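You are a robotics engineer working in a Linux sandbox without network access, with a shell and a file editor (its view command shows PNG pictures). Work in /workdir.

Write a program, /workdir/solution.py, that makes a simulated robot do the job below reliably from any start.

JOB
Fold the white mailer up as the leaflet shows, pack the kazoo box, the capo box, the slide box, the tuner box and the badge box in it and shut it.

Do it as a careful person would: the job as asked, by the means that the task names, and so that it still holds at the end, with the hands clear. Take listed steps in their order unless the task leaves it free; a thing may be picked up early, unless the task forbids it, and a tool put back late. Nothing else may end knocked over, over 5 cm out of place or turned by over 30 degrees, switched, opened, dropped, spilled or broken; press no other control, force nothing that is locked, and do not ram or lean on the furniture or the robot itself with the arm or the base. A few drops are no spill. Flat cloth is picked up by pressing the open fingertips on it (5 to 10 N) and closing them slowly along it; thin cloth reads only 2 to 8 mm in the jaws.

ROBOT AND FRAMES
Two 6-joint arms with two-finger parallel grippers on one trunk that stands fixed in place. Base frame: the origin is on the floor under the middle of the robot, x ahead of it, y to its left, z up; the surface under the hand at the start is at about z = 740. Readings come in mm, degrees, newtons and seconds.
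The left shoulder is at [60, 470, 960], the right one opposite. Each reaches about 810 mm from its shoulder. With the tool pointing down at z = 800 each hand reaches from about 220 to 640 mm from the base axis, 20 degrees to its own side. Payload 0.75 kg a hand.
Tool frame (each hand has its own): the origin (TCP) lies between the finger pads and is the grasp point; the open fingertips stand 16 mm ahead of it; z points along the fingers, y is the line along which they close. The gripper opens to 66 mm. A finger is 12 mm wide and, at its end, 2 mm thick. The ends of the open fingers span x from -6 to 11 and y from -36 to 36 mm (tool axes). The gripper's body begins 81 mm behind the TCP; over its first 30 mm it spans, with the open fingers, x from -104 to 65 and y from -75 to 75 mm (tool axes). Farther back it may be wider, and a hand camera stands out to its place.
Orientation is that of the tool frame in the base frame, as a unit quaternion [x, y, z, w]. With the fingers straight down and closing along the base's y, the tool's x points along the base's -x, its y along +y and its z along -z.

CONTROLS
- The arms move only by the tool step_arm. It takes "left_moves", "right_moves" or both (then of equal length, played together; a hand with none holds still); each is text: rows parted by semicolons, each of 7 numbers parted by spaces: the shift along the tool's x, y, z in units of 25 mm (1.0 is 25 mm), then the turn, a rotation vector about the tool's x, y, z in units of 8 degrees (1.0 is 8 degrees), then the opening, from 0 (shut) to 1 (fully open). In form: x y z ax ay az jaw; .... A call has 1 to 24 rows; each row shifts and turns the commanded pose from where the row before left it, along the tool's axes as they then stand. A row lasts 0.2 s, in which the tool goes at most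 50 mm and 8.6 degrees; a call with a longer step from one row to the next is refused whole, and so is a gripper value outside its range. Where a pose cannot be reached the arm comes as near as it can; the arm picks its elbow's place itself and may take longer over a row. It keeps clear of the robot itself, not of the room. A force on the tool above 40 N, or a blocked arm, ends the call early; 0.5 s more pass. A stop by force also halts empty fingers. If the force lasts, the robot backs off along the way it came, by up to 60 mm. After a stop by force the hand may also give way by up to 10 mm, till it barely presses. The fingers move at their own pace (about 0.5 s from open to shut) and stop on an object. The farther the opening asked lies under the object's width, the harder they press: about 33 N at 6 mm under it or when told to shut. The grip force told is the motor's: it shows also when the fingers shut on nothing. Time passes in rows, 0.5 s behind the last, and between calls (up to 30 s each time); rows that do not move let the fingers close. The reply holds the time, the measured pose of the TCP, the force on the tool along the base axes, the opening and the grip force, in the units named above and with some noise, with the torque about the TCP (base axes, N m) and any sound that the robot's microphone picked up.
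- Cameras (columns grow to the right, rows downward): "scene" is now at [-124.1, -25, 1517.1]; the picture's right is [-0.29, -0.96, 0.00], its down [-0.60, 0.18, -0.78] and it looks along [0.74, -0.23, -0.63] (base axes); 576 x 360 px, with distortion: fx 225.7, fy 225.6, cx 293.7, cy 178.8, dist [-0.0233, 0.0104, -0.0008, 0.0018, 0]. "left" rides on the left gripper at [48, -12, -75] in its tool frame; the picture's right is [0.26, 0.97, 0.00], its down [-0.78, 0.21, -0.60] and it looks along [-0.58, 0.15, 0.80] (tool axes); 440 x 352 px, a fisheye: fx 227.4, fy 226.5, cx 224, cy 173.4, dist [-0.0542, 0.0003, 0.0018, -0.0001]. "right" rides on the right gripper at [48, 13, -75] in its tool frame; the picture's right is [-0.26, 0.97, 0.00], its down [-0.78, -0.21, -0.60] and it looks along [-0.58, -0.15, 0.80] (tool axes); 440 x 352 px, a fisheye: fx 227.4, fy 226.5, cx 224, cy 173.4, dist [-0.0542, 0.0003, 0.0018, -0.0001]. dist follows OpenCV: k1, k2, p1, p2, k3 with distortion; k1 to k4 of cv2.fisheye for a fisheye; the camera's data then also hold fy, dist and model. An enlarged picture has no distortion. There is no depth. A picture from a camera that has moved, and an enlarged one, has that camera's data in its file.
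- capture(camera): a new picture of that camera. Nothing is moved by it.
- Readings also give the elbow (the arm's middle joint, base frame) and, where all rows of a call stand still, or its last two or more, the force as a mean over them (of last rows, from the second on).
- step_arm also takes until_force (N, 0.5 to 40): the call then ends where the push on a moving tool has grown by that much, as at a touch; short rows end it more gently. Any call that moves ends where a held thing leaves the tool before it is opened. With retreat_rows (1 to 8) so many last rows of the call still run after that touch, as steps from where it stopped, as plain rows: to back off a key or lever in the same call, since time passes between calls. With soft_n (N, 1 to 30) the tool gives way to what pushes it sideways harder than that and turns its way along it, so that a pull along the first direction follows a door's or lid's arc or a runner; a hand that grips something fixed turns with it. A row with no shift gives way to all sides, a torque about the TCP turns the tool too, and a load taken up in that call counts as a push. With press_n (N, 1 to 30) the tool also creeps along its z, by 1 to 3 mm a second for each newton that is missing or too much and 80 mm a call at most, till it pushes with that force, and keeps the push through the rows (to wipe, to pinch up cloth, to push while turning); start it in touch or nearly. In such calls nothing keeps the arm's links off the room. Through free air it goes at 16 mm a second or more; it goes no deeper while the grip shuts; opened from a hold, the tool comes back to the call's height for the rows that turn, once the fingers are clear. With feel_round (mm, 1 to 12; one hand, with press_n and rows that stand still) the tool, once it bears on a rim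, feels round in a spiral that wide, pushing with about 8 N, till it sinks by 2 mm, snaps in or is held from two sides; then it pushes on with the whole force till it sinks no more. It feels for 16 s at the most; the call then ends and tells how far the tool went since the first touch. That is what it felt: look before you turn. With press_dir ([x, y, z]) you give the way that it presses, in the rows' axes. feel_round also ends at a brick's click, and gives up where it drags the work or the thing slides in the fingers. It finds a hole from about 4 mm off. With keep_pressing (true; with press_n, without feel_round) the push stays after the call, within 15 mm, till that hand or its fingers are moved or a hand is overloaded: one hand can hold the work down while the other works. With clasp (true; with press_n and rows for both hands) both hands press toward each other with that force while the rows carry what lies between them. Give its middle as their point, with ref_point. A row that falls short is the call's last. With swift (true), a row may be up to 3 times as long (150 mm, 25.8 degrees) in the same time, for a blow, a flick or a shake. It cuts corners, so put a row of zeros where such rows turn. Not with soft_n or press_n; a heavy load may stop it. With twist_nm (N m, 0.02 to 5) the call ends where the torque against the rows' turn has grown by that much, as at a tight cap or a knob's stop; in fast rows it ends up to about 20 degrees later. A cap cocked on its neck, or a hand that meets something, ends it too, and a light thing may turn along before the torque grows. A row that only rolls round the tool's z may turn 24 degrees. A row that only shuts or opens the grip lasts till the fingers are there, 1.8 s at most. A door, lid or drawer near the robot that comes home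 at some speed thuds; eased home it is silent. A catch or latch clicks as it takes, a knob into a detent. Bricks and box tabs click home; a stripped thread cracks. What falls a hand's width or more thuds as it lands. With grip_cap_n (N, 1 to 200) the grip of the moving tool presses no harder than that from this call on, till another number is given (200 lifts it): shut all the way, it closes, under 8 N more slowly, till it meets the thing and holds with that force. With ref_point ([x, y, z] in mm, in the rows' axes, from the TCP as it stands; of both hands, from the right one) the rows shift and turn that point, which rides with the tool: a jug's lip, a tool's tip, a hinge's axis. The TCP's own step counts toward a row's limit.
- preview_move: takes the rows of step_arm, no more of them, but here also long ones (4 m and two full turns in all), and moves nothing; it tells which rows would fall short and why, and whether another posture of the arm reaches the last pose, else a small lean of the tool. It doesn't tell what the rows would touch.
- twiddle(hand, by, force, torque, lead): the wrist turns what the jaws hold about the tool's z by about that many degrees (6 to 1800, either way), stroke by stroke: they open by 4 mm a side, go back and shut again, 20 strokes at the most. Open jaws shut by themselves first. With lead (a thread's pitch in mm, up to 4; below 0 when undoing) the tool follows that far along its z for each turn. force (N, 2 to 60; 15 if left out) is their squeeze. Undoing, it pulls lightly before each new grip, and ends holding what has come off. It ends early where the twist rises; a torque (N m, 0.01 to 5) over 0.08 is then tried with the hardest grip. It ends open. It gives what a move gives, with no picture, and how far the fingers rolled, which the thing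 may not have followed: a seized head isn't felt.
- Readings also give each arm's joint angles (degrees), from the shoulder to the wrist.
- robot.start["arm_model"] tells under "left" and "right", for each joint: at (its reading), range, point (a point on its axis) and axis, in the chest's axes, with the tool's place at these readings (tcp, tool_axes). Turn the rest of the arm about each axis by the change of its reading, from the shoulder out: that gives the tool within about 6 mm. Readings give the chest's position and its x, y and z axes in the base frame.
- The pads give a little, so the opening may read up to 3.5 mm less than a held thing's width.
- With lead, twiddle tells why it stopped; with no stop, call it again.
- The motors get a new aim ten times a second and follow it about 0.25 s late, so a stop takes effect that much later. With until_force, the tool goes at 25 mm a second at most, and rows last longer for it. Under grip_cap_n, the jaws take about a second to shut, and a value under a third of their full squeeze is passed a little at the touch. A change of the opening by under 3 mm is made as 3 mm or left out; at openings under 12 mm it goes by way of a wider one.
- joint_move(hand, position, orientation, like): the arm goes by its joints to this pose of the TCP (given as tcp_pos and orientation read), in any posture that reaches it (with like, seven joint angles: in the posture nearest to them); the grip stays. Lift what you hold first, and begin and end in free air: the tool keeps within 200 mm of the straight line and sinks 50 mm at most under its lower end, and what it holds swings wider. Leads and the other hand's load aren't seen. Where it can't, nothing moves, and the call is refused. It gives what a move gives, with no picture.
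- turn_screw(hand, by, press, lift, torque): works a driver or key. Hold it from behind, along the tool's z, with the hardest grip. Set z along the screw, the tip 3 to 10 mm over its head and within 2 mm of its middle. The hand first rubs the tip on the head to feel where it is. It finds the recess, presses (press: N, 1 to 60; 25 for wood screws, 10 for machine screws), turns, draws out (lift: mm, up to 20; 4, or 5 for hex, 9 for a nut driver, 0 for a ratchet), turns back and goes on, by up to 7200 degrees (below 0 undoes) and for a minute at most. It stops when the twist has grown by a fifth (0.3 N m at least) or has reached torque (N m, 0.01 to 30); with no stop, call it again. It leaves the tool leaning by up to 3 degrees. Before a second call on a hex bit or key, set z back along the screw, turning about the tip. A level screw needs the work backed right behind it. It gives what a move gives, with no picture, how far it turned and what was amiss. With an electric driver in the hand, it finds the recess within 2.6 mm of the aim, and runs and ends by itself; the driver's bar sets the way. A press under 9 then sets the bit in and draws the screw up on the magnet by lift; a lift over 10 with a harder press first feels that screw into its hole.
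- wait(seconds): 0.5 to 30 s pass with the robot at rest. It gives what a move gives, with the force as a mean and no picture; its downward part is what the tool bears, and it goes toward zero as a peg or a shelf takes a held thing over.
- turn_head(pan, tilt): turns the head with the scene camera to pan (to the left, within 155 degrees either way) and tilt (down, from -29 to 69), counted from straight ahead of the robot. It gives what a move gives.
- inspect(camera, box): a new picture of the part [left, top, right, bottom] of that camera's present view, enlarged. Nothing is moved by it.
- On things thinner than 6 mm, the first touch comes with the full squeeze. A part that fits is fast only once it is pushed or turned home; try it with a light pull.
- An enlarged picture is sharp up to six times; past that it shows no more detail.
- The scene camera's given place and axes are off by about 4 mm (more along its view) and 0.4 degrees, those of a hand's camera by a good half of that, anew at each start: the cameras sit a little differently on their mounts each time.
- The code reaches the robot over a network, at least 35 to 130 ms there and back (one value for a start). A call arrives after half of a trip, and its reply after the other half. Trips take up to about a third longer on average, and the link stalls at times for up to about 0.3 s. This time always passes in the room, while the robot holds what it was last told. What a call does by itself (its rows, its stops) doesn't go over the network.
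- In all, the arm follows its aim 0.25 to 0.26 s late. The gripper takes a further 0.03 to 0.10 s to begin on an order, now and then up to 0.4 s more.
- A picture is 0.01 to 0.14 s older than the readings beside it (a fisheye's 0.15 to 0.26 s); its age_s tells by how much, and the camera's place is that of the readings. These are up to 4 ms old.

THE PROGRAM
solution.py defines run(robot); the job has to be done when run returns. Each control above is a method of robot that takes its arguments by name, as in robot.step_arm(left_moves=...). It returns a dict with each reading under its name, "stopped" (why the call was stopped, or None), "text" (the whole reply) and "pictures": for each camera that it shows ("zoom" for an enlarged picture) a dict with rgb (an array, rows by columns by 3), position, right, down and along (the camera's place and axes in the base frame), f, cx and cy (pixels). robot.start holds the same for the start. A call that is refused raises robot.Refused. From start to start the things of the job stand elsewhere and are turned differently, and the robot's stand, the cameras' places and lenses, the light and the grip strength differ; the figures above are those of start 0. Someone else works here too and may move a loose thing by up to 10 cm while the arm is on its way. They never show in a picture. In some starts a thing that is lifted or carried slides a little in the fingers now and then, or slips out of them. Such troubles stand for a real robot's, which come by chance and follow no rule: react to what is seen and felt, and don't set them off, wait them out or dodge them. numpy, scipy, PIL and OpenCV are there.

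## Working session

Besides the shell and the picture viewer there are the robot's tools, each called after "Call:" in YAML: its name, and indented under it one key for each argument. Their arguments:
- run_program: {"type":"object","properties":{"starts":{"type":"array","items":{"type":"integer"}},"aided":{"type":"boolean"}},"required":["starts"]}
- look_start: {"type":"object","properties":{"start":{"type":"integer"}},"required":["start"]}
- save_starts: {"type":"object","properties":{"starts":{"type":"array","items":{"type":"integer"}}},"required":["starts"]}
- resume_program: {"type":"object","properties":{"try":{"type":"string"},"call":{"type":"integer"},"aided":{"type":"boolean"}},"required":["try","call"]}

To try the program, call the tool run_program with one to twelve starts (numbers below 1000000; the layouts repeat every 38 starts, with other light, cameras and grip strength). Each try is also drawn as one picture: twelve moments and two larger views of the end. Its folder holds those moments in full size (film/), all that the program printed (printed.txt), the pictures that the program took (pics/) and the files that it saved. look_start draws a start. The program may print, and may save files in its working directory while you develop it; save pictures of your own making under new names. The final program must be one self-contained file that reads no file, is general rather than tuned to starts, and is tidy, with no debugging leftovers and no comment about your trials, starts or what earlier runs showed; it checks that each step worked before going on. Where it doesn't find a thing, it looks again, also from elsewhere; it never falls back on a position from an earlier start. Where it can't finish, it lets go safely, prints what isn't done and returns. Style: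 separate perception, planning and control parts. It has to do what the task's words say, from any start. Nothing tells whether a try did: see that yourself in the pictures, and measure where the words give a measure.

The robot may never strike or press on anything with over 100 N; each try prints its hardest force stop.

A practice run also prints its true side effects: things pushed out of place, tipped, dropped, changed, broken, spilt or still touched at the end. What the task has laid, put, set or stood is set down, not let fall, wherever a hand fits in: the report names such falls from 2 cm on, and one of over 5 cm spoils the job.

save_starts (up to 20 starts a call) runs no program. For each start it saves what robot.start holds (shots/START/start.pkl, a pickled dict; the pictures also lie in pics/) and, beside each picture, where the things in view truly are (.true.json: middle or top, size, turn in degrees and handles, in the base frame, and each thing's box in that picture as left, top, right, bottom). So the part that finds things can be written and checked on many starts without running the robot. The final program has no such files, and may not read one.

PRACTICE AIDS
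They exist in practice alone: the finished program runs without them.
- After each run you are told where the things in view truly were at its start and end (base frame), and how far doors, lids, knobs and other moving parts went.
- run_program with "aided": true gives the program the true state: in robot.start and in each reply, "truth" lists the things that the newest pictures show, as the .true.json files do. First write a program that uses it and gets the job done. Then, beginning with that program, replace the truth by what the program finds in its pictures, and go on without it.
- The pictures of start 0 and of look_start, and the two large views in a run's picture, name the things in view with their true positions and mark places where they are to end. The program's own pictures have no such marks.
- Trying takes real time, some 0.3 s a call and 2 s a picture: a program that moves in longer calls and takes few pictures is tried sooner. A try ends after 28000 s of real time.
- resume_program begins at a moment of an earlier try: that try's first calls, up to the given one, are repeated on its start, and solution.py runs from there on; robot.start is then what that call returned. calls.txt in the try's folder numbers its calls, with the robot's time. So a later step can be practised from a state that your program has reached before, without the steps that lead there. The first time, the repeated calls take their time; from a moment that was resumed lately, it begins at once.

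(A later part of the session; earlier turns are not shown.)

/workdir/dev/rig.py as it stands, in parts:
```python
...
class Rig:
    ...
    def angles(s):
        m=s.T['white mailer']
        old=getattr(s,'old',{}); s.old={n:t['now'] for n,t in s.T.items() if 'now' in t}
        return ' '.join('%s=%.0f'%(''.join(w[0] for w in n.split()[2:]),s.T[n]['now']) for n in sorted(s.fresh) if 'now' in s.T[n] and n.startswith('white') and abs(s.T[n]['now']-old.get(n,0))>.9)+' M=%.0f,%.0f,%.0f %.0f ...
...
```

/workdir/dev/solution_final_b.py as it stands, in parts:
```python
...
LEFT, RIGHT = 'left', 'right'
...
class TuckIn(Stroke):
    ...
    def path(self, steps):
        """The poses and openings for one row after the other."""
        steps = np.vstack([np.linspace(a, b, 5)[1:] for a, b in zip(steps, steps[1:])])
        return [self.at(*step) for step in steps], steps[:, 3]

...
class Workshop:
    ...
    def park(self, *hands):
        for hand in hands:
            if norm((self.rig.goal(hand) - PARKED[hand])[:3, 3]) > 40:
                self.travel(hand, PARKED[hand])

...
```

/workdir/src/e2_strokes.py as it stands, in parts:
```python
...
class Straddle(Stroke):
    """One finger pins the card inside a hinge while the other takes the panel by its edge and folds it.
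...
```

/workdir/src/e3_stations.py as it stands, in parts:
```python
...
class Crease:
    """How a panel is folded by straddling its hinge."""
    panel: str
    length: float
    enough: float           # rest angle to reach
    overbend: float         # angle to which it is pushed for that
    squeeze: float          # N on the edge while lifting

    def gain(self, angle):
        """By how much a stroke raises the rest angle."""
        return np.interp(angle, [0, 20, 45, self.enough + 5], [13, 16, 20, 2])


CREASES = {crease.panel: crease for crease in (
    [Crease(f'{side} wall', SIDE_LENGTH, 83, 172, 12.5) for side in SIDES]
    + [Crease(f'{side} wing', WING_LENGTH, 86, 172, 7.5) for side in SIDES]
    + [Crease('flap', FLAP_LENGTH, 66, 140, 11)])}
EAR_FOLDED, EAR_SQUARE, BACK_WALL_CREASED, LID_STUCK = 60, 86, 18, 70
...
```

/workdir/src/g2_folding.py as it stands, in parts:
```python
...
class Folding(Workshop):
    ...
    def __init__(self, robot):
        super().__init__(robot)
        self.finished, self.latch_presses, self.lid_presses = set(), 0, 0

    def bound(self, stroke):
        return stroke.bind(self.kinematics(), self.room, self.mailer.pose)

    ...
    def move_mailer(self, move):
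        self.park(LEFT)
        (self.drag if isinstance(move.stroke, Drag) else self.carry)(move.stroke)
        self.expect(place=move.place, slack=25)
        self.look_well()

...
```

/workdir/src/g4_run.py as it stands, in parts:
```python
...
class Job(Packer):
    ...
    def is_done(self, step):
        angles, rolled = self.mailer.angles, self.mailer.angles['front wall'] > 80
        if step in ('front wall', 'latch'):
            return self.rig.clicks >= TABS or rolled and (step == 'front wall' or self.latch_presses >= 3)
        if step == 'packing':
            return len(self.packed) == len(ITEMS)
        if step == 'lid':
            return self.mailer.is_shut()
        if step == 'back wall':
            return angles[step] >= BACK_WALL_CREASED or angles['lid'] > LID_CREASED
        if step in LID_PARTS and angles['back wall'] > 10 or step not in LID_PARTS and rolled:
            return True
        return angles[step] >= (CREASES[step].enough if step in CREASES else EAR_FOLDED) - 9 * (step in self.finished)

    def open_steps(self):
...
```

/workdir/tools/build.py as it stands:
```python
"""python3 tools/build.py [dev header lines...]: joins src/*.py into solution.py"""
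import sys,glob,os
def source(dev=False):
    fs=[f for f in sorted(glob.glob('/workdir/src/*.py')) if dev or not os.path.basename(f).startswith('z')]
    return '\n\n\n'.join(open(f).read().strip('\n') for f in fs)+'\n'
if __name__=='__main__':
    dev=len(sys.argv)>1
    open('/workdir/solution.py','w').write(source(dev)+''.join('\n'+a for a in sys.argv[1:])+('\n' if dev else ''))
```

```bash
cd /workdir; cat src/c_mailer.py; cat src/g1_job.py
```

```text
# ======================================================================================================
# Models: the mailer and the things to pack
# ======================================================================================================
# The mailer's frame lies under the middle of its base; y runs from the front wall to the lid, and the
# "near" side wall is at +x. Panels are described where they lie in the flat blank.

CARD = 3.0
SIDE_X, EAR_Y, WING_X = 106.5, 88.2, 102.3
FRONT_Y, TOP_Y, INNER_Y, BACK_Y, LID_Y, FLAP_Y = -91.7, -144.7, -151.5, 91.6, 144.6, 317.6
SIDE_LENGTH, WING_LENGTH, FLAP_LENGTH, ROLL_LENGTH = 52.3, 44.1, 46.0, 58.0
FRONT_HEIGHT, LID_TOP = 53.0, 56.0
SIDES = {'near': 1, 'far': -1}
TABS = 2


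@dataclass
class Panel:
    parent: str
    hinge: tuple            # a point on the hinge
    outward: tuple          # from the parent into this panel
    outline: list


def mirrored(half):
    return half + [(-x, y) for x, y in half[::-1]]


def make_panels():
    panels = {
        'base': Panel('', (0, 0), (0, 0), mirrored([(SIDE_X, FRONT_Y), (SIDE_X, BACK_Y)])),
        'front wall': Panel('base', (0, FRONT_Y), (0, -1), mirrored([(SIDE_X, FRONT_Y), (SIDE_X, TOP_Y)])),
        'wall top': Panel('front wall', (0, TOP_Y), (0, -1), mirrored([(102.8, TOP_Y), (102.8, INNER_Y)])),
        'inner wall': Panel('wall top', (0, INNER_Y), (0, -1), mirrored(
            [(102.6, INNER_Y), (99.7, -202.5), (76.2, -202.5), (73.3, -205.5), (43, -205.5), (40.3, -202.5)])),
        'back wall': Panel('base', (0, BACK_Y), (0, 1), mirrored([(106, BACK_Y), (106, LID_Y)])),
        'lid': Panel('back wall', (0, LID_Y), (0, 1), mirrored([(WING_X, LID_Y), (WING_X, FLAP_Y)])),
        'flap': Panel('lid', (0, FLAP_Y), (0, 1), mirrored([(96.6, FLAP_Y), (85, FLAP_Y + FLAP_LENGTH)]))}
    wall = [(SIDE_X, -EAR_Y), (SIDE_X + SIDE_LENGTH, -EAR_Y), (SIDE_X + SIDE_LENGTH, EAR_Y), (SIDE_X, EAR_Y)]
    ear = [(109.7, EAR_Y), (156.8, EAR_Y), (156.8, 128), (146.5, 147.8), (109.7, 147.8)]
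    wing = [(WING_X, 151.5), (110, 153.5), (118, 159), (128, 169), (138, 184), (146.4, 201), (146.4, 294.5),
            (WING_X, 312.5)]
    for side, s in SIDES.items():
        panels[f'{side} wall'] = Panel('base', (s * SIDE_X, 0), (s, 0), [(s * x, y) for x, y in wall])
        panels[f'{side} wing'] = Panel('lid', (s * WING_X, 245), (s, 0), [(s * x, y) for x, y in wing])
        for end, e in (('front', -1), ('back', 1)):
            panels[f'{side} {end} ear'] = Panel(f'{side} wall', (s * 133, e * EAR_Y), (0, e),
                                                [(s * x, e * y) for x, y in ear])
    return panels


PANELS = make_panels()
BLANK_OUTLINE = mirrored([
    (40.3, -202.5), (43, -205.5), (73.3, -205.5), (76.2, -202.5), (99.7, -202.5), (102.8, -146), (107, -146),
    (109.7, -147.8), (146.5, -147.8), (156.8, -128), (156.8, -88.7), (158.8, -88.7), (158.8, 88.7), (156.8, 88.7),
    (156.8, 128), (146.5, 147.8), (109.7, 147.8), (106, 145.5), (102.5, 145.5), (102.5, 151.5), (110, 153.5),
    (118, 159), (128, 169), (138, 184), (146, 201), (146, 294.5), (102.5, 312), (102.5, 318.5), (96.3, 319.5),
    (85, 363.5)])


def rim_samples(outline, step, shortest=12):
    """Points along the longer edges of a polygon in the plane z = 0, and the outward normals there."""
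    corners = np.array(outline, float)
    sense = np.sign(cv2.contourArea(corners.astype(np.float32), oriented=True))
    points, normals = [], []
    for a, b in zip(corners, np.roll(corners, -1, 0)):
        length, along = norm(b - a), unit(b - a)
        if length >= shortest:
            for s in span(3, length - 3, step):
                points.append([*(a + along * s), 0])
                normals.append([sense * along[1], -sense * along[0], 0])
    return np.array(points).reshape(-1, 3), np.array(normals).reshape(-1, 3)


def folded(name, angles):
    """Takes a panel's flat coordinates to the mailer's frame, with the hinges at the given angles."""
    panel = PANELS[name]
    if not panel.parent:
        return np.eye(4)
    (ox, oy), pivot, angle = panel.outward, np.array([*panel.hinge, CARD / 2]), angles.get(name, 0.0)
    R = spin(0, oy * angle) if oy else spin(1, -ox * angle)
    return folded(panel.parent, angles) @ frame(R, pivot - R @ pivot)


def lineage(name):
    """A panel and the panels that carry it."""
    return [name] + lineage(PANELS[name].parent) if name else []


def hinge_frame(name):
    """A frame under a hinge of the flat blank: x points inward, y along the hinge and z up."""
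    inward = -np.array([*PANELS[name].outward, 0.0])
    return frame(np.stack([inward, np.cross(Z, inward), Z], 1), [*PANELS[name].hinge, 0])


def face_samples(outline, step=14):
    corners = np.array(outline, np.float32)
    inside = [p for p in grid(*[span(low, high, step) for low, high in zip(corners.min(0), corners.max(0))])
              if cv2.pointPolygonTest(corners, tuple(p), True) > -1]
    return np.c_[np.vstack([corners, inside]), np.full(len(corners) + len(inside), CARD / 2)]


FACE_SAMPLES = {name: face_samples(panel.outline) for name, panel in PANELS.items()}


def shell(angles, rims_only=False):
    """Points all over the card, or along the panels' rims alone, in the mailer's frame."""
    return np.vstack([apply(folded(name, angles), rim_samples(panel.outline, 45, 6)[0] if rims_only
                            else FACE_SAMPLES[name]) for name, panel in PANELS.items()])


@dataclass
class Mailer:
    place: np.ndarray       # x, y, yaw
    angles: dict = field(default_factory=lambda: {name: 0.0 for name in PANELS if name != 'base'})

    @property
    def pose(self):
        return lying(self.place)

    def lid_gap(self):
        """The degrees that the lid lacks of lying level on the tray."""
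        return 180 - self.angles['back wall'] - self.angles['lid']

    def flap_is_in(self):
        """The lower the lid, the flatter a tuck flap that has stayed outside would have to lie."""
        return self.angles['flap'] > np.interp(self.lid_gap(), (2, 10), (45, 76))

    def is_shut(self):
        return self.lid_gap() < 1.7 and self.flap_is_in()


def rest_angle(overbend):
    """The angle to which a hinge springs back."""
    return 0.56 * (overbend - 14)


@dataclass
class Item:
    name: str
    size: tuple
    tint: tuple
    slot: tuple             # where it goes in the mailer, its long side along y


ITEMS = [Item('kazoo box', (100, 28, 22), ((0.55, 0.45), (0.85, 1.3)), (-68, 5)),
         Item('capo box', (80, 40, 20), ((-0.36, 0.27), (-0.42, 0), (-1.2, 0.05)), (-4, 32)),
         Item('slide box', (66, 26, 24), ((0.22, -0.3), (0.36, -0.7)), (62, 38)),
         Item('tuner box', (46, 40, 22), ((0.82, 0.06), (1.4, 0.35)), (62, -32)),
         Item('badge box', (42, 42, 18), ((0.36, -0.05), (0.58, 0.03)), (-4, -38))]


@dataclass
class Box:
    """An item as it lies: the pose of the middle of its underside, and its length, width and height."""
    item: Item
    pose: np.ndarray
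    size: np.ndarray

    def skin(self):
        return apply(self.pose, grid(*[span(-s / 2, s / 2, 7) for s in self.size[:2]], span(0, self.size[2], 12)))

    def distance_from(self, other):
        """How far its corners lie from those of another."""
        mine, theirs = (apply(box.pose, grid((-0.5, 0.5), (-0.5, 0.5), [0]) * box.size)[:, :2] for box in (self, other))
        return norm(mine[:, None] - theirs).min(1).max()

    def turned_like(self, other):
        """The same box, described by whichever of its equal poses is nearest to another's."""
        poses = self.pose @ frame(spin(2, np.arange(0, 360, 90)))
        return Box(self.item, poses[norm(turn_vector(inverse(other.pose) @ poses)).argmin()], other.size)


BOARD_HEIGHT = 9.0
LEAFLET_FACE = np.array([(-210, -96, 0), (210, -96, 0), (210, 45, 265), (-210, 45, 265.0)])
# ======================================================================================================
# The job: getting to know the scene, and moving about in it
# ======================================================================================================

class Workshop:
    """The robot together with all that is known of the scene."""
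    HEAD_POSES = ((-12, 50), (-30, 55), (8, 55))
    CALIBRATION_VIEWS = 14

    def __init__(self, robot):
        self.rig = Rig(robot)
        self.room, self.survey = Room(), None
        self.scene, self.correction, self.white = None, np.eye(4), None
        self.mailer, self.doubt, self.boxes = None, Doubt(), {}

    def kinematics(self):
        return {hand: arm.kinematics for hand, arm in self.rig.arms.items()}

    def zoom(self, points, border=8):
        """An enlarged scene picture that holds all the points."""
        pixels = self.scene.project(np.array(points))
        low, high = pixels.min(0) - border, pixels.max(0) + border
        half = np.minimum(max(*((high - low) / self.scene.size), 1 / 6), 1) * (self.scene.size - 1) / 2
        middle = np.clip((low + high) / 2, half, self.scene.size - 1 - half)
        return Shot(self.rig.picture('scene', np.r_[middle - half, middle + half]), self.correction)

    def obstacles(self, hand):
        """Points on the mailer, on the boxes and on the other arm."""
        other = self.rig.arms[OTHER[hand]]
        centres, radii = other.kinematics.spheres(other.goal, other.opening)
        skin = centres[:, None] + radii[:, None, None] * unit(grid(*[(-1, 0, 1)] * 3))
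        card = [apply(self.mailer.pose, shell(self.mailer.angles))] if self.mailer else []
        return np.vstack([skin.reshape(-1, 3), *card, *(box.skin() for box in self.boxes.values())])

    def travel(self, hand, pose, opening=None, load=0):
        """Takes a hand through free air to a pose; load is how far what it holds stands out."""
        arm = self.rig.arms[hand]
        goal = arm.kinematics.joints(pose)
        if joint_leeway(goal) < -5:
            raise Setback(f'the {hand} hand cannot reach its next pose')
        width = max(self.rig.opening(hand), opening or 0)
        path = plan_travel(arm.kinematics, self.room, arm.goal, goal, width, self.obstacles(hand), load)
        arm.trim, arm.push = np.zeros(6), np.zeros(3)
        self.rig.play({hand: path}, None if opening is None else {hand: opening})

    def reach(self, hand, pose, opening):
        """Travels to a pose over the mailer, and after a long way makes sure that it still lies there."""
        distance, before = norm((self.rig.goal(hand) - pose)[:3, 3]), self.mailer.pose
        self.travel(hand, pose, opening)
        if distance > 80:
            self.look()
            drift = self.mailer.pose @ inverse(before)
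            if norm((drift @ pose - pose)[:3, 3]) > 4 or norm(turn_vector(drift)) > 2:
                raise Setback('the mailer has been moved')

    def let_go(self):
        """Opens the hands, draws them out of whatever they are in, and parks them."""
        rig = self.rig
        for hand in SIDE:
            pose = rig.goal(hand)
            if apply(pose, TIP)[2] < TABLE + 75:
                with contextlib.suppress(Setback):
                    rig.bear(hand, 0)
                    rig.grip(hand, FULL_OPENING if rig.opening(hand) > 1 else 0, rows=4)
                    rig.line(hand, shift(z=25) @ pose @ shift(z=-60), step=8)
        for hand in SIDE:
            with contextlib.suppress(Setback):
                self.park(hand)

    def park(self, *hands):
        for hand in hands:
            if norm((self.rig.goal(hand) - PARKED[hand])[:3, 3]) > 40:
                self.travel(hand, PARKED[hand])

    def draw_back(self):
        """Takes the hands up and toward the trunk, as nothing is known yet of what stands ahead."""
        for hand in SIDE:
            self.rig.anchor(hand)
            pose = self.rig.goal(hand)
            with contextlib.suppress(Setback):
                self.rig.line(hand, shift(290 - pose[0, 3], -60 * SIDE[hand], 30) @ pose, step=30)

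    def look_around(self):
        """Finds the blank, the table and what stands on it."""
        self.park(RIGHT, LEFT)
        for pan, tilt in self.HEAD_POSES:
            self.rig.call('turn_head', pan=pan, tilt=tilt)
            self.rig.call('wait', seconds=1)
            self.correction = np.eye(4)
            self.scene = Shot(self.rig.picture('scene'))
            place, fit = find_blank(self.scene)
            if fit < 0.35:
                continue
            place, self.correction, share = level_scene_camera(self.zoom(apply(lying(place), BLANK_RIM)), place)
            if share > 0.5:
                break
        else:
            raise Setback('the flat mailer was not found')
        self.scene = Shot(self.scene.picture, self.correction)
        self.mailer = Mailer(place)
        self.white = card_white(self.scene, self.mailer)
        overview = self.zoom(grid((200, 900), (-950, 500), [TABLE]).tolist() + [[1000, -200, 1050]], 0)
        self.survey = survey_table(overview, self.mailer.pose)
        self.room = Room(self.survey)

    def calibrate(self, hand):
        """Learns where an arm's tool really is, from views of the flat blank. Tells whether that worked."""
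        rig, arm, blank = self.rig, self.rig.arms[hand], self.mailer
        mount = inverse(read_pose(rig.robot.start, hand)) @ stated_pose(rig.robot.start['pictures'][hand])
        calibration = ArmCalibration(hand, blank)
        for q in plan_calibration(arm.kinematics, self.room, blank.pose, mount, self.CALIBRATION_VIEWS):
            with contextlib.suppress(Setback):
                self.travel(hand, arm.kinematics.pose(q), FULL_OPENING)
                rig.call('wait', seconds=0.5)
                shot = Shot(rig.picture(hand))
                calibration.add(shot, rig.joints(hand), inverse(read_pose(rig.reply, hand)) @ shot.pose)
        self.park(hand)
        self.look()
        if apart(self.mailer.place, blank.place) > 5 or not calibration.is_sound():
            return False
        arm.kinematics, arm.camera_seat = calibration.kinematics, nudge(calibration.x[9:15])
        arm.camera_white = calibration.white()
        return True

    def prepare(self):
        self.look_around()
        for hand in (RIGHT, LEFT):
            if not any(self.calibrate(hand) for _ in range(3)):
                raise GiveUp(f'the {hand} arm could not be calibrated')

    def expect(self, angles=None, place=None, slack=12, vague=False):
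        """Notes what an action should have done to the mailer, for the next look to check."""
        self.doubt.note(self.mailer, angles or {}, slack, vague)
        self.mailer = Mailer(self.mailer.place if place is None else place, {**self.mailer.angles, **(angles or {})})

    def view(self, shot):
        """A scene picture prepared for fitting, with the robot masked."""
        parts = [arm.kinematics.silhouette(self.rig.joints(hand), self.rig.opening(hand))
                 for hand, arm in self.rig.arms.items()]
        return CardView(shot, self.white, [np.concatenate(each) for each in zip(*parts)])

    def hand_view(self, hand, of_card=False):
        """A picture from a hand's camera prepared for fitting, with the fingers masked."""
        shot, arm = self.rig.hand_shot(hand), self.rig.arms[hand]
        fingers = finger_spheres(self.rig.opening(hand))
        return CardView(shot, card_white(shot, self.mailer) if of_card else arm.camera_white,
                        (apply(self.rig.pose(hand), fingers[:, :3]), fingers[:, 3] + 8))

    def mailer_shots(self, mailer):
        """A picture of the tray and one of the lid, wide enough for panels that have not gone where they should."""
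        states = [{**mailer.angles, **changes} for changes in
                  ({}, self.doubt.former, {name: mailer.angles[name] / 2 for name in self.doubt.former})]
        parts = [[name for name in PANELS if ('back wall' in lineage(name)) == of_lid] for of_lid in (False, True)]
        return [self.zoom(np.vstack([apply(mailer.pose @ folded(name, angles), FACE_SAMPLES[name])
                                     for name in names for angles in states]), 4) for names in parts]

    def look(self):
        """Updates the mailer from pictures. Tells whether they showed well what has been worked on."""
        fit = MailerFit(self.mailer, self.doubt, LATCHED if self.rig.clicks >= TABS else ())
        fit.solve([self.view(shot) for shot in self.mailer_shots(fit.mailer)])
        found = fit.found()
        if not found:
            fit.search(self.view(self.zoom(apply(self.mailer.pose, shell(self.mailer.angles, rims_only=True)), 26)))
        if not found or not fit.framed():
            fit.solve([self.view(shot) for shot in self.mailer_shots(fit.mailer)])
        if not fit.found():
            raise Setback('the mailer is not to be seen')
        self.mailer, clear = fit.mailer, fit.clear()
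        self.doubt = Doubt(former={} if clear else self.doubt.former)
        return clear

    def look_well(self):
        """Looks with empty hands, which get out of the way if they hide too much."""
        with contextlib.suppress(Setback):
            if self.look():
                return
        self.park(LEFT, RIGHT)
        self.look()
        self.doubt = Doubt()

    def look_from_hand(self, name, former):
        """Measures one hinge from above, for a panel whose edge rises along the head's line of sight."""
        fit = MailerFit(self.mailer, Doubt(former={name: former}), set(NAMES) - {name})
        fit.solve_angles(self.hand_view(RIGHT, of_card=True))
        fits, seen, _ = (values[NAMES.index(name)] for values in fit.support())
        if fits > 0.3 and seen > 40:
            self.mailer = Mailer(self.mailer.place, fit.mailer.angles)
```

```bash
cd /workdir; python3 - <<'E'
import re
def sub(f,a,b):
    s=open(f).read(); assert s.count(a)==1,(f,a,s.count(a)); open(f,'w').write(s.replace(a,b))
sub('src/e3_stations.py','''    squeeze: float          # N on the edge while lifting

''','''    squeeze: float          # N on the edge while lifting
    spare: float = 0.0      # degrees beyond enough that are worth a few more strokes

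    def aim(self, extra_strokes):
        """The rest angle to ask for, which comes down with each stroke spent beyond what is enough."""
        return self.enough + self.spare * max(1 - extra_strokes / 3, 0)

''')
sub('src/e3_stations.py',"WING_LENGTH, 86, 172, 7.5)","WING_LENGTH, 86, 172, 7.5, spare=3.5)")
sub('src/g2_folding.py','''        self.finished, self.latch_presses, self.lid_presses = set(), 0, 0
''','''        self.finished, self.latch_presses, self.lid_presses = set(), 0, 0
        self.extra_strokes = dict.fromkeys(CREASES, 0)
''')
sub('src/g2_folding.py','''        self.park(LEFT)
        stroke = self.bound(Straddle(crease, angle))
''','''        self.extra_strokes[name] += angle >= crease.enough
        self.park(LEFT)
        stroke = self.bound(Straddle(crease, angle))
''')
sub('src/g4_run.py','''        return angles[step] >= (CREASES[step].enough if step in CREASES else EAR_FOLDED) - 9 * (step in self.finished)
''','''        aim = CREASES[step].aim(self.extra_strokes[step]) if step in CREASES else EAR_FOLDED
        return angles[step] >= aim - 9 * (step in self.finished)
''')
E
cat tools/dd.sh; cat tools/w101.py | head -50; cat src/z_dev.py | head -120
```

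```text
#!/bin/bash
# dd.sh starts...: dry runs on two cores, one short line each
cd /workdir/tools; A=(); B=(); i=0; for s in "$@"; do if ((i++%2)); then B+=($s); else A+=($s); fi; done
(timeout 560 python3 dry2.py ${A[@]} > /tmp/o1 2>&1 & if ((${#B[@]})); then timeout 560 python3 dry2.py ${B[@]} > /tmp/o2 2>&1; else : > /tmp/o2; fi; wait)
cat /tmp/o1 /tmp/o2 | sed 's/The mailer is folded, packed and shut./ok/' | uniq | awk '{printf "%s ",$0} /rows/{print ""}' | sed 's/  */ /g' | cut -c1-330 | sort -n
from S import *
D='/workdir/runs/127_start101/pics/'
P=lambda k,n='zoom':pic(D+f'{k:03d}_{n}.png')
scene=Shot(P(11,'scene')); place,fit=find_blank(scene); place,corr,share=level_scene_camera(Shot(P(12)),place)
white=card_white(Shot(scene.picture,corr),Mailer(place)); print(place,share)
A={n:0. for n in HINGES}; A.update(LATCHED); A.update({'near back ear':78,'far back ear':78,'far wing':91,'near wing':80})
far=(np.array([[0,0,-5000.]]),np.array([1.]))
view=lambda k:CardView(Shot(P(k),corr),white,far)
m=Mailer(np.array([400,-150,180.]),A); f=MailerFit(m,Doubt(20,{'near wing':45}),LATCHED); f.search(view(1035)); m=f.mailer; print(m.place)
for k in (1032,1035,1058,1064,1090,1106,1122,1137,1142):
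    f=MailerFit(m,Doubt(12,{'near wing':45,'flap':0,'near back ear':70,'far back ear':70}),LATCHED); f.solve([view(k),view(k+1)]); m=f.mailer
    print(k,m.place,{n:round(m.angles[n],1) for n in ('near wing','far wing','flap','back wall','lid')})
    if k==1032:
        for a in range(66,104,3): print(a,'%.1f'%f.evidence(f.outline(COARSE_RIMS,**{'near wing':a}))[0].sum(),end=' | ')
        print()
m.angles['back wall']=30
for k in (1179,1383,1413,1843):
    f=MailerFit(m,Doubt(25,{'near wing':45,'flap':0,'back wall':0,'lid':0,'near back ear':70,'far back ear':70}),LATCHED)
    if k==1843: f.expected=Mailer(np.array([437,-90,173.]),m.angles); f.mailer=f.expected
    f.solve([view(k),view(k+1)]); m=f.mailer
    print(k,m.place,{n:round(m.angles[n],1) for n in ('near wing','far wing','flap','back wall','lid')})
import pickle, os, time, copy, traceback
def wrap(angle, period=360):
    return (angle + period / 2) % period - period / 2
np.set_printoptions(suppress=True, linewidth=200, precision=1)
DEV = {'cal': '', 'finds': [], 'n': 0, 'truth': {}, 'when': {}, 'log': [], 'offset': None, 'verbose': 1, 'use_truth': False, 'stop': None}
_call = Rig.call
def _counted(self, name, **k):
    DEV['n'] += 1
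    r = _call(self, name, **k)
    for p in (r.get('pictures') or {}).values(): p['call'] = DEV['n']
    for t in r.get('truth') or []:
        DEV['truth'][t['name']] = t; DEV['when'][t['name']] = DEV['n']
    if r.get('stopped') and 'left the tool' not in r['stopped'] or 'out of reach' in r.get('text', ''):
        say('STOP call', DEV['n'], (r.get('stopped') or [l for l in r['text'].split('\n') if 'out of reach' in l][0])[:110])
    if r.get('heard'): note('heard', DEV['n'], r['heard'])
    return r
Rig.call = _counted
def note(*a):
    with open('notes.txt', 'a') as f: print(*a, file=f)
def say(*a):
    print(*a); note(*a)

def picklable():
    import sys, types
    m = types.ModuleType('<run_path>'); m.__dict__.update(globals()); sys.modules['<run_path>'] = m

def bend(m, name):
    if name == 'lid': return m.angles[name] + max(m.angles['back wall'] - 90, 0)
    return m.angles[name] + (m.angles['inner wall'] if name == 'wall top' else 0)
Mailer.bend = bend
def truth_name(n):
    n = n.replace('near', 'right').replace('far', 'left')
    return 'white mailer ' + {'right wall': 'right side', 'left wall': 'left side', 'flap': 'lid flap'}.get(n, n.replace('wing', 'lid wing'))
HINGES = [n for n in PANELS if n != 'base']
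CEN = {n: np.r_[(np.min(PANELS[n].outline, 0) + np.max(PANELS[n].outline, 0)) / 2, 1.5] for n in HINGES}
def true_mailer(w, since):
    T = DEV['truth']; fresh = lambda n: DEV['when'].get(n, -1) > since
    for n in HINGES:
        if not fresh(truth_name(n)) and (n in w.doubt.former or truth_name(n) not in T):
            w.zoom([apply(w.mailer.pose @ folded(n, w.mailer.angles), CEN[n])], 0)
    A = {n: T.get(truth_name(n), {}).get('now', 0.) for n in HINGES}; m = T['white mailer']; place = np.array([*m['centre'][:2], m['yaw'] % 360])
    ns = [n for n in HINGES if fresh(truth_name(n)) and n not in ('inner wall',)]
    if len(ns) > 2 and not m['tilt']:
        P = np.array([apply(folded(n, A), CEN[n])[:2] for n in ns] + [[0, 0]]); Q = np.array([T[truth_name(n)]['centre'][:2] for n in ns] + [place[:2]])
        p, q = P - P.mean(0), Q - Q.mean(0); y = atand((p[:, 0] * q[:, 1] - p[:, 1] * q[:, 0]).sum(), (p * q).sum())
        place[2] += np.clip(wrap(y - place[2]), -.5, .5)
    return Mailer(place, A), m['tilt'], [n for n in HINGES if not fresh(truth_name(n))]
SHORT = {n: ''.join(k[0] for k in n.split()) + ('g' if 'wing' in n else '') for n in HINGES}; SHORT['front wall'] = 'FW'; SHORT['flap'] = 'fl'
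def brief(m, old=None):
    return '(%.0f,%.0f,%.1f) ' % tuple(m.place) + ' '.join('%s=%.0f' % (SHORT[n], a) for n, a in m.angles.items() if abs(a - (old.angles[n] if old else 0)) > 1.5)
_look = Workshop.look; _shots = Workshop.mailer_shots
def _logged_shots(w, *a, **k):
    s = _shots(w, *a, **k); DEV['shots'] = s; return s
Workshop.mailer_shots = _logged_shots
def arms_now(w): return {h: (a.kinematics, w.rig.joints(h), w.rig.opening(h)) for h, a in w.rig.arms.items()}
def dev_look(w):
    since = DEV['n']; e = dict(expected=copy.deepcopy(w.mailer), doubt=copy.deepcopy(w.doubt), corr=w.correction, arms=arms_now(w), white=w.white, latched=w.rig.clicks >= TABS)
    doubt, lost, flag = w.doubt, None, False
    try: flag = _look(w)
    except Setback as s: lost = s
    e['seen'] = copy.deepcopy(w.mailer); after = w.doubt
    e['calls'] = [s.picture['call'] for s in DEV['shots']]; old = DEV.get('last'); msg = 'LOST ' if lost else '' if flag else 'unclear '
    if DEV['n'] - since > 2: msg += 'x%d ' % (DEV['n'] - since)
    if DEV['truth']:
        w.doubt = doubt; m, tilt, stale = true_mailer(w, since); w.doubt = after
        if DEV['offset'] is None: DEV['offset'] = lying(DEV['first']) @ inverse(lying(m.place)) if norm((DEV['first'] - m.place)[:2]) < 15 else np.eye(4)
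        m.place = place_of(DEV['offset'] @ m.pose); e.update(truth=m, tilt=tilt, stale=stale, items={i.name: DEV['truth'].get(i.name) for i in ITEMS})
        d = {SHORT[n]: round(w.mailer.bend(n) - m.bend(n)) for n in HINGES if abs(w.mailer.bend(n) - m.bend(n)) > (9 if 'ear' in n else 4) and n not in stale and n != 'inner wall' and not (n == 'wall top' and 'inner wall' in stale)}
        dp = w.mailer.place - m.place
        if d or norm(dp[:2]) > 2.5 or abs(dp[2]) > 1: msg += 'ERR %s %s' % (dp, d)
        if DEV['use_truth']: w.mailer = copy.deepcopy(m)
        msg += ' tilt %d' % tilt if tilt else ''
    note('  look', e['calls'][0], brief(e.get('truth', w.mailer), old), msg); DEV['last'] = copy.deepcopy(e.get('truth', w.mailer))
    with open('looks.pkl', 'ab') as f: pickle.dump(e, f)
    if lost: raise lost
    return flag
Workshop.look = dev_look
_hand = Workshop.look_from_hand
def dev_hand(w, name, former):
    e = dict(name=name, former=former, expected=copy.deepcopy(w.mailer), arm=copy.deepcopy(w.rig.arms[RIGHT]), reply={k: v for k, v in w.rig.reply.items() if k not in ('pictures', 'truth')}, call=DEV['n'] + 1)
    _hand(w, name, former); e['truth'] = DEV['last']
    note('  hand', e['call'], name, '%.0f -> %.0f' % (e['expected'].angles[name], w.mailer.angles[name]), 'true %.0f' % DEV['last'].angles[name] if DEV['truth'] else '')
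    with open('hands.pkl', 'ab') as f: pickle.dump(e, f)
Workshop.look_from_hand = dev_hand
_locate = Packer.locate; _find = BoxFinder.find
def dev_find(f, known):
    r = _find(f, known); DEV['finds'].append(dict(call=f.shot.picture['call'], pose=f.shot.pose, merit=r[1], box=r[0])); return r
BoxFinder.find = dev_find
def dev_locate(w, item, hand=None):
    e = dict(item=item.name, expected=copy.deepcopy(w.boxes.get(item.name)), mailer=copy.deepcopy(w.mailer), corr=w.correction, since=DEV['n'], boxes=copy.deepcopy(w.boxes), arms=arms_now(w), hand=hand, white=w.white, whites={h: a.camera_white for h, a in w.rig.arms.items()})
    msg, lost, DEV['finds'] = '', None, []
    try: e['seen'] = copy.deepcopy(_locate(w, item, hand))
    except Setback as s: lost = s
    e['until'] = DEV['n']; e['finds'] = DEV['finds']; t = DEV['truth'].get(item.name)
    if t:
        lo, hi = t['foot_top_z']; size = np.array(item.size, float)
        if abs(hi - lo - size[1]) < abs(hi - lo - size[2]) - 1 and t['tilt'] > 45: size = size[[0, 2, 1]]
        b = Box(item, (DEV['offset'] if DEV['offset'] is not None else np.eye(4)) @ lying([*t['centre'][:2], t['yaw']], lo), size); e['truth'] = b
        if 'seen' in e: msg = 'err %.1f %s' % (b.distance_from(e['seen']), (e['seen'].pose - b.pose)[:3, 3]) + ' stale' * (DEV['when'][item.name] <= e['since'])
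        msg += ' tilt %d' % t['tilt'] if t['tilt'] else ''
    b = w.boxes.get(item.name); note('  box', e['since'] + 1, item.name, hand or '', 'LOST' if lost else np.r_[place_of(b.pose), b.pose[2, 3]].round(), ' '.join('%.2f' % f['merit'] for f in e['finds']), msg)
    with open('boxes.pkl', 'ab') as f: pickle.dump(e, f)
    if lost: raise lost
    return b
Packer.locate = dev_locate
_unmoved = Packer.last_look
def dev_unmoved(w, box, hand):
    DEV['finds'] = []
    try: return _unmoved(w, box, hand)
    finally:
        f = DEV['finds'][0]; note('  low', f['call'], '%.2f' % f['merit'], f['box'] and ('%.1f' % f['box'].distance_from(box), (f['box'].pose - box.pose)[:3, 3]))
Packer.last_look = dev_unmoved
_pick = Packer.pick_up
def dev_pick(w, box, t):
    note('  pick', box.item.name, t.hand, 'lean %.0f' % np.degrees(np.arccos(-t.grasp[2, 2])), 'to', place_of(t.goal), 'tray' if t.into_tray else 'relay'); _pick(w, box, t)
Packer.pick_up = dev_pick
_slide = Packer.slide_box
def dev_slide(w, box, t):
    note('  pick', box.item.name, t.hand, 'lean S%.0f' % np.degrees(np.arccos(-t.grasp[2, 2])), 'to', place_of(t.goal), 'slide'); _slide(w, box, t)
Packer.slide_box = dev_slide
```

```bash
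cd /workdir; python3 tools/build.py; awk 'length>120' solution.py | wc -l; wc -l solution.py; python3 -m pyflakes solution.py 2>&1 | head; cd tools; export OMP_NUM_THREADS=1 PYTHONPATH=$PYTHONPATH:.; time ./dd.sh 0 21; cd ..; diff <(python3 -c "import sys;sys.path.insert(0,'tools');import build;print(build.source(),end='')") solution.py && echo same; diff dev/solution_final_b.py solution.py
```

```text
0
3209 solution.py
python3.13: No module named pyflakes
0 Stopping: operands could not be broadcast together with shapes (3,) (2,) . Not done: near wall, far wall, far front ear, far back ear, near front ear, near back ear, front wall, latch, far wing, near wing, flap, back wall, packing the kazoo box and the capo box and the slide box and the tuner box and the badge box, lid. rows 1
21 Stopping: operands could not be broadcast together with shapes (3,) (2,) . Not done: near wall, far wall, far front ear, far back ear, near front ear, near back ear, front wall, latch, far wing, near wing, flap, back wall, packing the kazoo box and the capo box and the slide box and the tuner box and the badge box, lid. rows 
same
158c158
< FULL_OPENING, FULL_SQUEEZE, GENTLE_SQUEEZE = 66.0, 200, 7.5
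---
> FULL_OPENING, FULL_SQUEEZE = 66.0, 200
1446,1449d1445
<     def pad_heights(self, pose, opening):
<         """Of the inner and of the outer finger."""
<         return apply(pose, self.pad(opening) * [[1, 1, 1], [1, -1, 1]])[:, 2]
< 
1832a1829,1833
>     spare: float = 0.0      # degrees beyond enough that are worth a few more strokes
> 
>     def aim(self, extra_strokes):
>         """The rest angle to ask for, which comes down with each stroke spent beyond what is enough."""
>         return self.enough + self.spare * max(1 - extra_strokes / 3, 0)
1841c1842
<     + [Crease(f'{side} wing', WING_LENGTH, 86, 172, GENTLE_SQUEEZE) for side in SIDES]
---
>     + [Crease(f'{side} wing', WING_LENGTH, 86, 172, 7.5, spare=3.5) for side in SIDES]
2585a2587
>         self.extra_strokes = dict.fromkeys(CREASES, 0)
2633a2636
>         self.extra_strokes[name] += angle >= crease.enough
2637,2638d2639
<         if stroke.lifting:
<             self.catch_edge(stroke, press, crease.squeeze)
2639a2641,2643
>         if stroke.lifting:
>             rig.bear(RIGHT, press, stroke.pad(FULL_OPENING - 5), (7 if stroke.flat else 5) * stroke.inward())
>             rig.grip(RIGHT, 45, crease.squeeze, rows=3 if crease.squeeze > 8 else 7)
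2671,2680d2674
<         return push
< 
<     def catch_edge(self, stroke, press, squeeze):
<         """Closes the outer finger on the panel's edge.
< 
<         It can reach a flat panel only while it is off the table, but holds its edge only from right down on it.
<         """
<         rig, levelled = self.rig, self.level(stroke) if stroke.flat else None
<         rig.bear(RIGHT, press, stroke.pad(FULL_OPENING - 5), (7 if stroke.flat else 5) * stroke.inward())
<         rig.grip(RIGHT, 45, GENTLE_SQUEEZE, rows=7)
2682,2683c2676,2677
<             stroke.start_at(self.rub_down(stroke, *levelled))
<         rig.grip(RIGHT, 45, squeeze, rows=2)
---
>             stroke.start_at(self.level(stroke))
>         return push
2686,2690c2680,2681
<         """Rocks the hand on its outer finger till the inner one bears and the outer one begins to rise.
< 
<         Returns the lean reached, and the height at which the outer finger stood on the table.
<         """
<         heights = []
---
>         """Rocks the hand on its outer finger till the inner one bears and the outer one begins to rise."""
>         pads, heights = stroke.pad(FULL_OPENING) * [[1, 1, 1], [1, -1, 1]], []
2693,2694c2684,2685
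<             inner, outer = stroke.pad_heights(self.rig.pose(RIGHT), FULL_OPENING)
<             if len(heights) > 1 and outer > np.median(heights[-3:]) + 0.35 and inner - outer < CARD + 1.5:
---
>             inner, outer = apply(self.rig.pose(RIGHT), pads)[:, 2]
>             if len(heights) > 1 and outer > np.median(heights[-3:]) + 0.25 and inner - outer < CARD + 1.5:
2697,2706d2687
<         return lean, np.median(heights[-3:])
< 
<     def rub_down(self, stroke, lean, table):
<         """Slides the outer finger down the lightly held edge to the table. Returns the lean reached."""
<         rig = self.rig
<         for _ in range(2):
<             if stroke.pad_heights(rig.pose(RIGHT), rig.opening(RIGHT))[1] < table + 0.3:
<                 break
<             lean -= 0.5
<             rig.follow(RIGHT, [stroke.at(lean, stroke.path[0][1])], 45, grip_cap_n=3)
3154c3135,3136
<         return angles[step] >= (CREASES[step].enough if step in CREASES else EAR_FOLDED) - 9 * (step in self.finished)
---
>         aim = CREASES[step].aim(self.extra_strokes[step]) if step in CREASES else EAR_FOLDED
>         return angles[step] >= aim - 9 * (step in self.finished)
real	0m6.621s
user	0m10.694s
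sys	0m1.616s
```

```bash
cd /workdir/tools; cat dry2.py | head -80; grep -n "level\b\|\.level\|catch_edge\|rub_down" *.py ../src/z*.py | head -20
```

```text
"""runs the job on the kinematic fake: every expectation comes true"""
from S import *
import S, fake
D='/tmp/dry'+sys.argv[1]; os.makedirs(D,exist_ok=True); os.chdir(D)
def prepare(w):
    p,w.survey,o=layout(s); w.room=Room(w.survey); w.mailer=Mailer(p); w.scene=Shot(w.rig.robot.start['pictures']['scene']); DEV['boxes']=o['boxes']
    for h in SIDE: w.rig.anchor(h); w.rig.line(h, shift(290 - w.rig.goal(h)[0, 3], -60 * SIDE[h], 30) @ w.rig.goal(h), step=30)
    w.park(RIGHT,LEFT)
def look(w):
    w.doubt=Doubt(); return True
def locate(w,item,hand=None):
    if item.name not in w.boxes:
        t=start(s)[1][item.name]; w.boxes[item.name]=Box(item,lying([*t['centre'][:2],t['yaw']],749),np.array(item.size,float))
    return w.boxes[item.name]
Packer.locate=locate; Workshop.look_from_hand=lambda *a:None; Packer.check_held=lambda *a:None; Packer.last_look=lambda w,b,h:b
Rig.touch_down=lambda *a:(-2.,15.); Job.MOST_ROUNDS=90; _et=Folding.enter_tabs; Folding.enter_tabs=lambda w,s:(_et(w,s),setattr(w.rig,'clicks',2)); _op=Rig.opening; Rig.opening=lambda r,h:max(_op(r,h),8*(sys._getframe(1).f_code.co_name=='tuck_in')); Folding.level=lambda *a:(-2.3,1e4); Job.prepare=prepare; Job.draw_back=lambda w:None; Workshop.look=look; Rig.settle=lambda *a:None; Rig.pose=Rig.goal; Job.take_step=S._take
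def sl(w,b,t):
    L=Packer.locate; Packer.locate=lambda w,i,h=None: Box(i,t.goal,b.size)
    try: dev_slide(w,b,t)
    finally: Packer.locate=L
    w.boxes[b.item.name]=Box(b.item,t.goal,b.size)
Packer.slide_box=sl
_nm=StationPlanner.next_move
def nm(self,step,m):
    r=_nm(self,step,m); note("move?",step,r and (round(r.worth,1),round(r.leeway,1),type(r.stroke).__name__,getattr(r.stroke,"name",""),r.stroke.variant,r.stroke.merits(self.arms,self.room(step),m.pose[None]).max().round(1),r.stroke.bind(self.arms,self.room(step),m.pose) and "")); return r
StationPlanner.next_move=nm
for s in map(int,sys.argv[1:]):
    if os.path.exists('notes.txt'): os.remove('notes.txt')
    r=fake.Fake(s); t=time.time(); DEV['n']=0; print(s,end=' '); run(r); print('  ',' '.join(l.split()[3][0]+l.split()[5] for l in open('notes.txt') if l.startswith('  pick')),'rows',r.rows,'calls',DEV['n'],'%.0fs'%(time.time()-t),flush=True)
dry2.py:16:Rig.touch_down=lambda *a:(-2.,15.); Job.MOST_ROUNDS=90; _et=Folding.enter_tabs; Folding.enter_tabs=lambda w,s:(_et(w,s),setattr(w.rig,'clicks',2)); _op=Rig.opening; Rig.opening=lambda r,h:max(_op(r,h),8*(sys._getframe(1).f_code.co_name=='tuck_in')); Folding.level=lambda *a:(-2.3,1e4); Job.prepare=prepare; Job.draw_back=lambda w:None; Workshop.look=look; Rig.settle=lambda *a:None; Rig.pose=Rig.goal; Job.take_step=S._take
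flat.py:15:        b=L[i:j]; lv=[k for k,x in enumerate(b) if 'level' in x]
rub.py:8:        b=L[i:j]; lv=[k for k,x in enumerate(b) if 'level' in x]
stat.py:16:        if l.startswith('  level'):
t3.py:3:S.level_scene_camera=lambda sh,p:(p,np.eye(4),1)
../src/z_dev.py:138:_level = Folding.level
../src/z_dev.py:139:def dev_level(w, *a):
../src/z_dev.py:140:    r = _level(w, *a); note('  level', r); return r
../src/z_dev.py:141:Folding.level = dev_level
```

```bash
cd /workdir/tools; sed -i 's/Folding.level=lambda \*a:(-2.3,1e4)/Folding.level=lambda *a:-2.3/' dry2.py; export OMP_NUM_THREADS=1 PYTHONPATH=$PYTHONPATH:.; time ./dd.sh 0 21; grep -c "wing" /tmp/dry0/notes.txt; grep -E "wg=" /tmp/dry0/notes.txt | head -30; cd ..; python3 tools/build.py; cp solution.py dev/solution_final_c.py
```

```text
0 ok lS35 r35 r12 lS20 r35 l0 r0 l0 r12 l12 r12 rows 5950 calls 581 21s 
21 ok l0 r12 l0 r0 r24 r0 r12 rows 5350 calls 518 17s 
19
real	0m21.509s
user	0m36.887s
sys	0m1.438s
```

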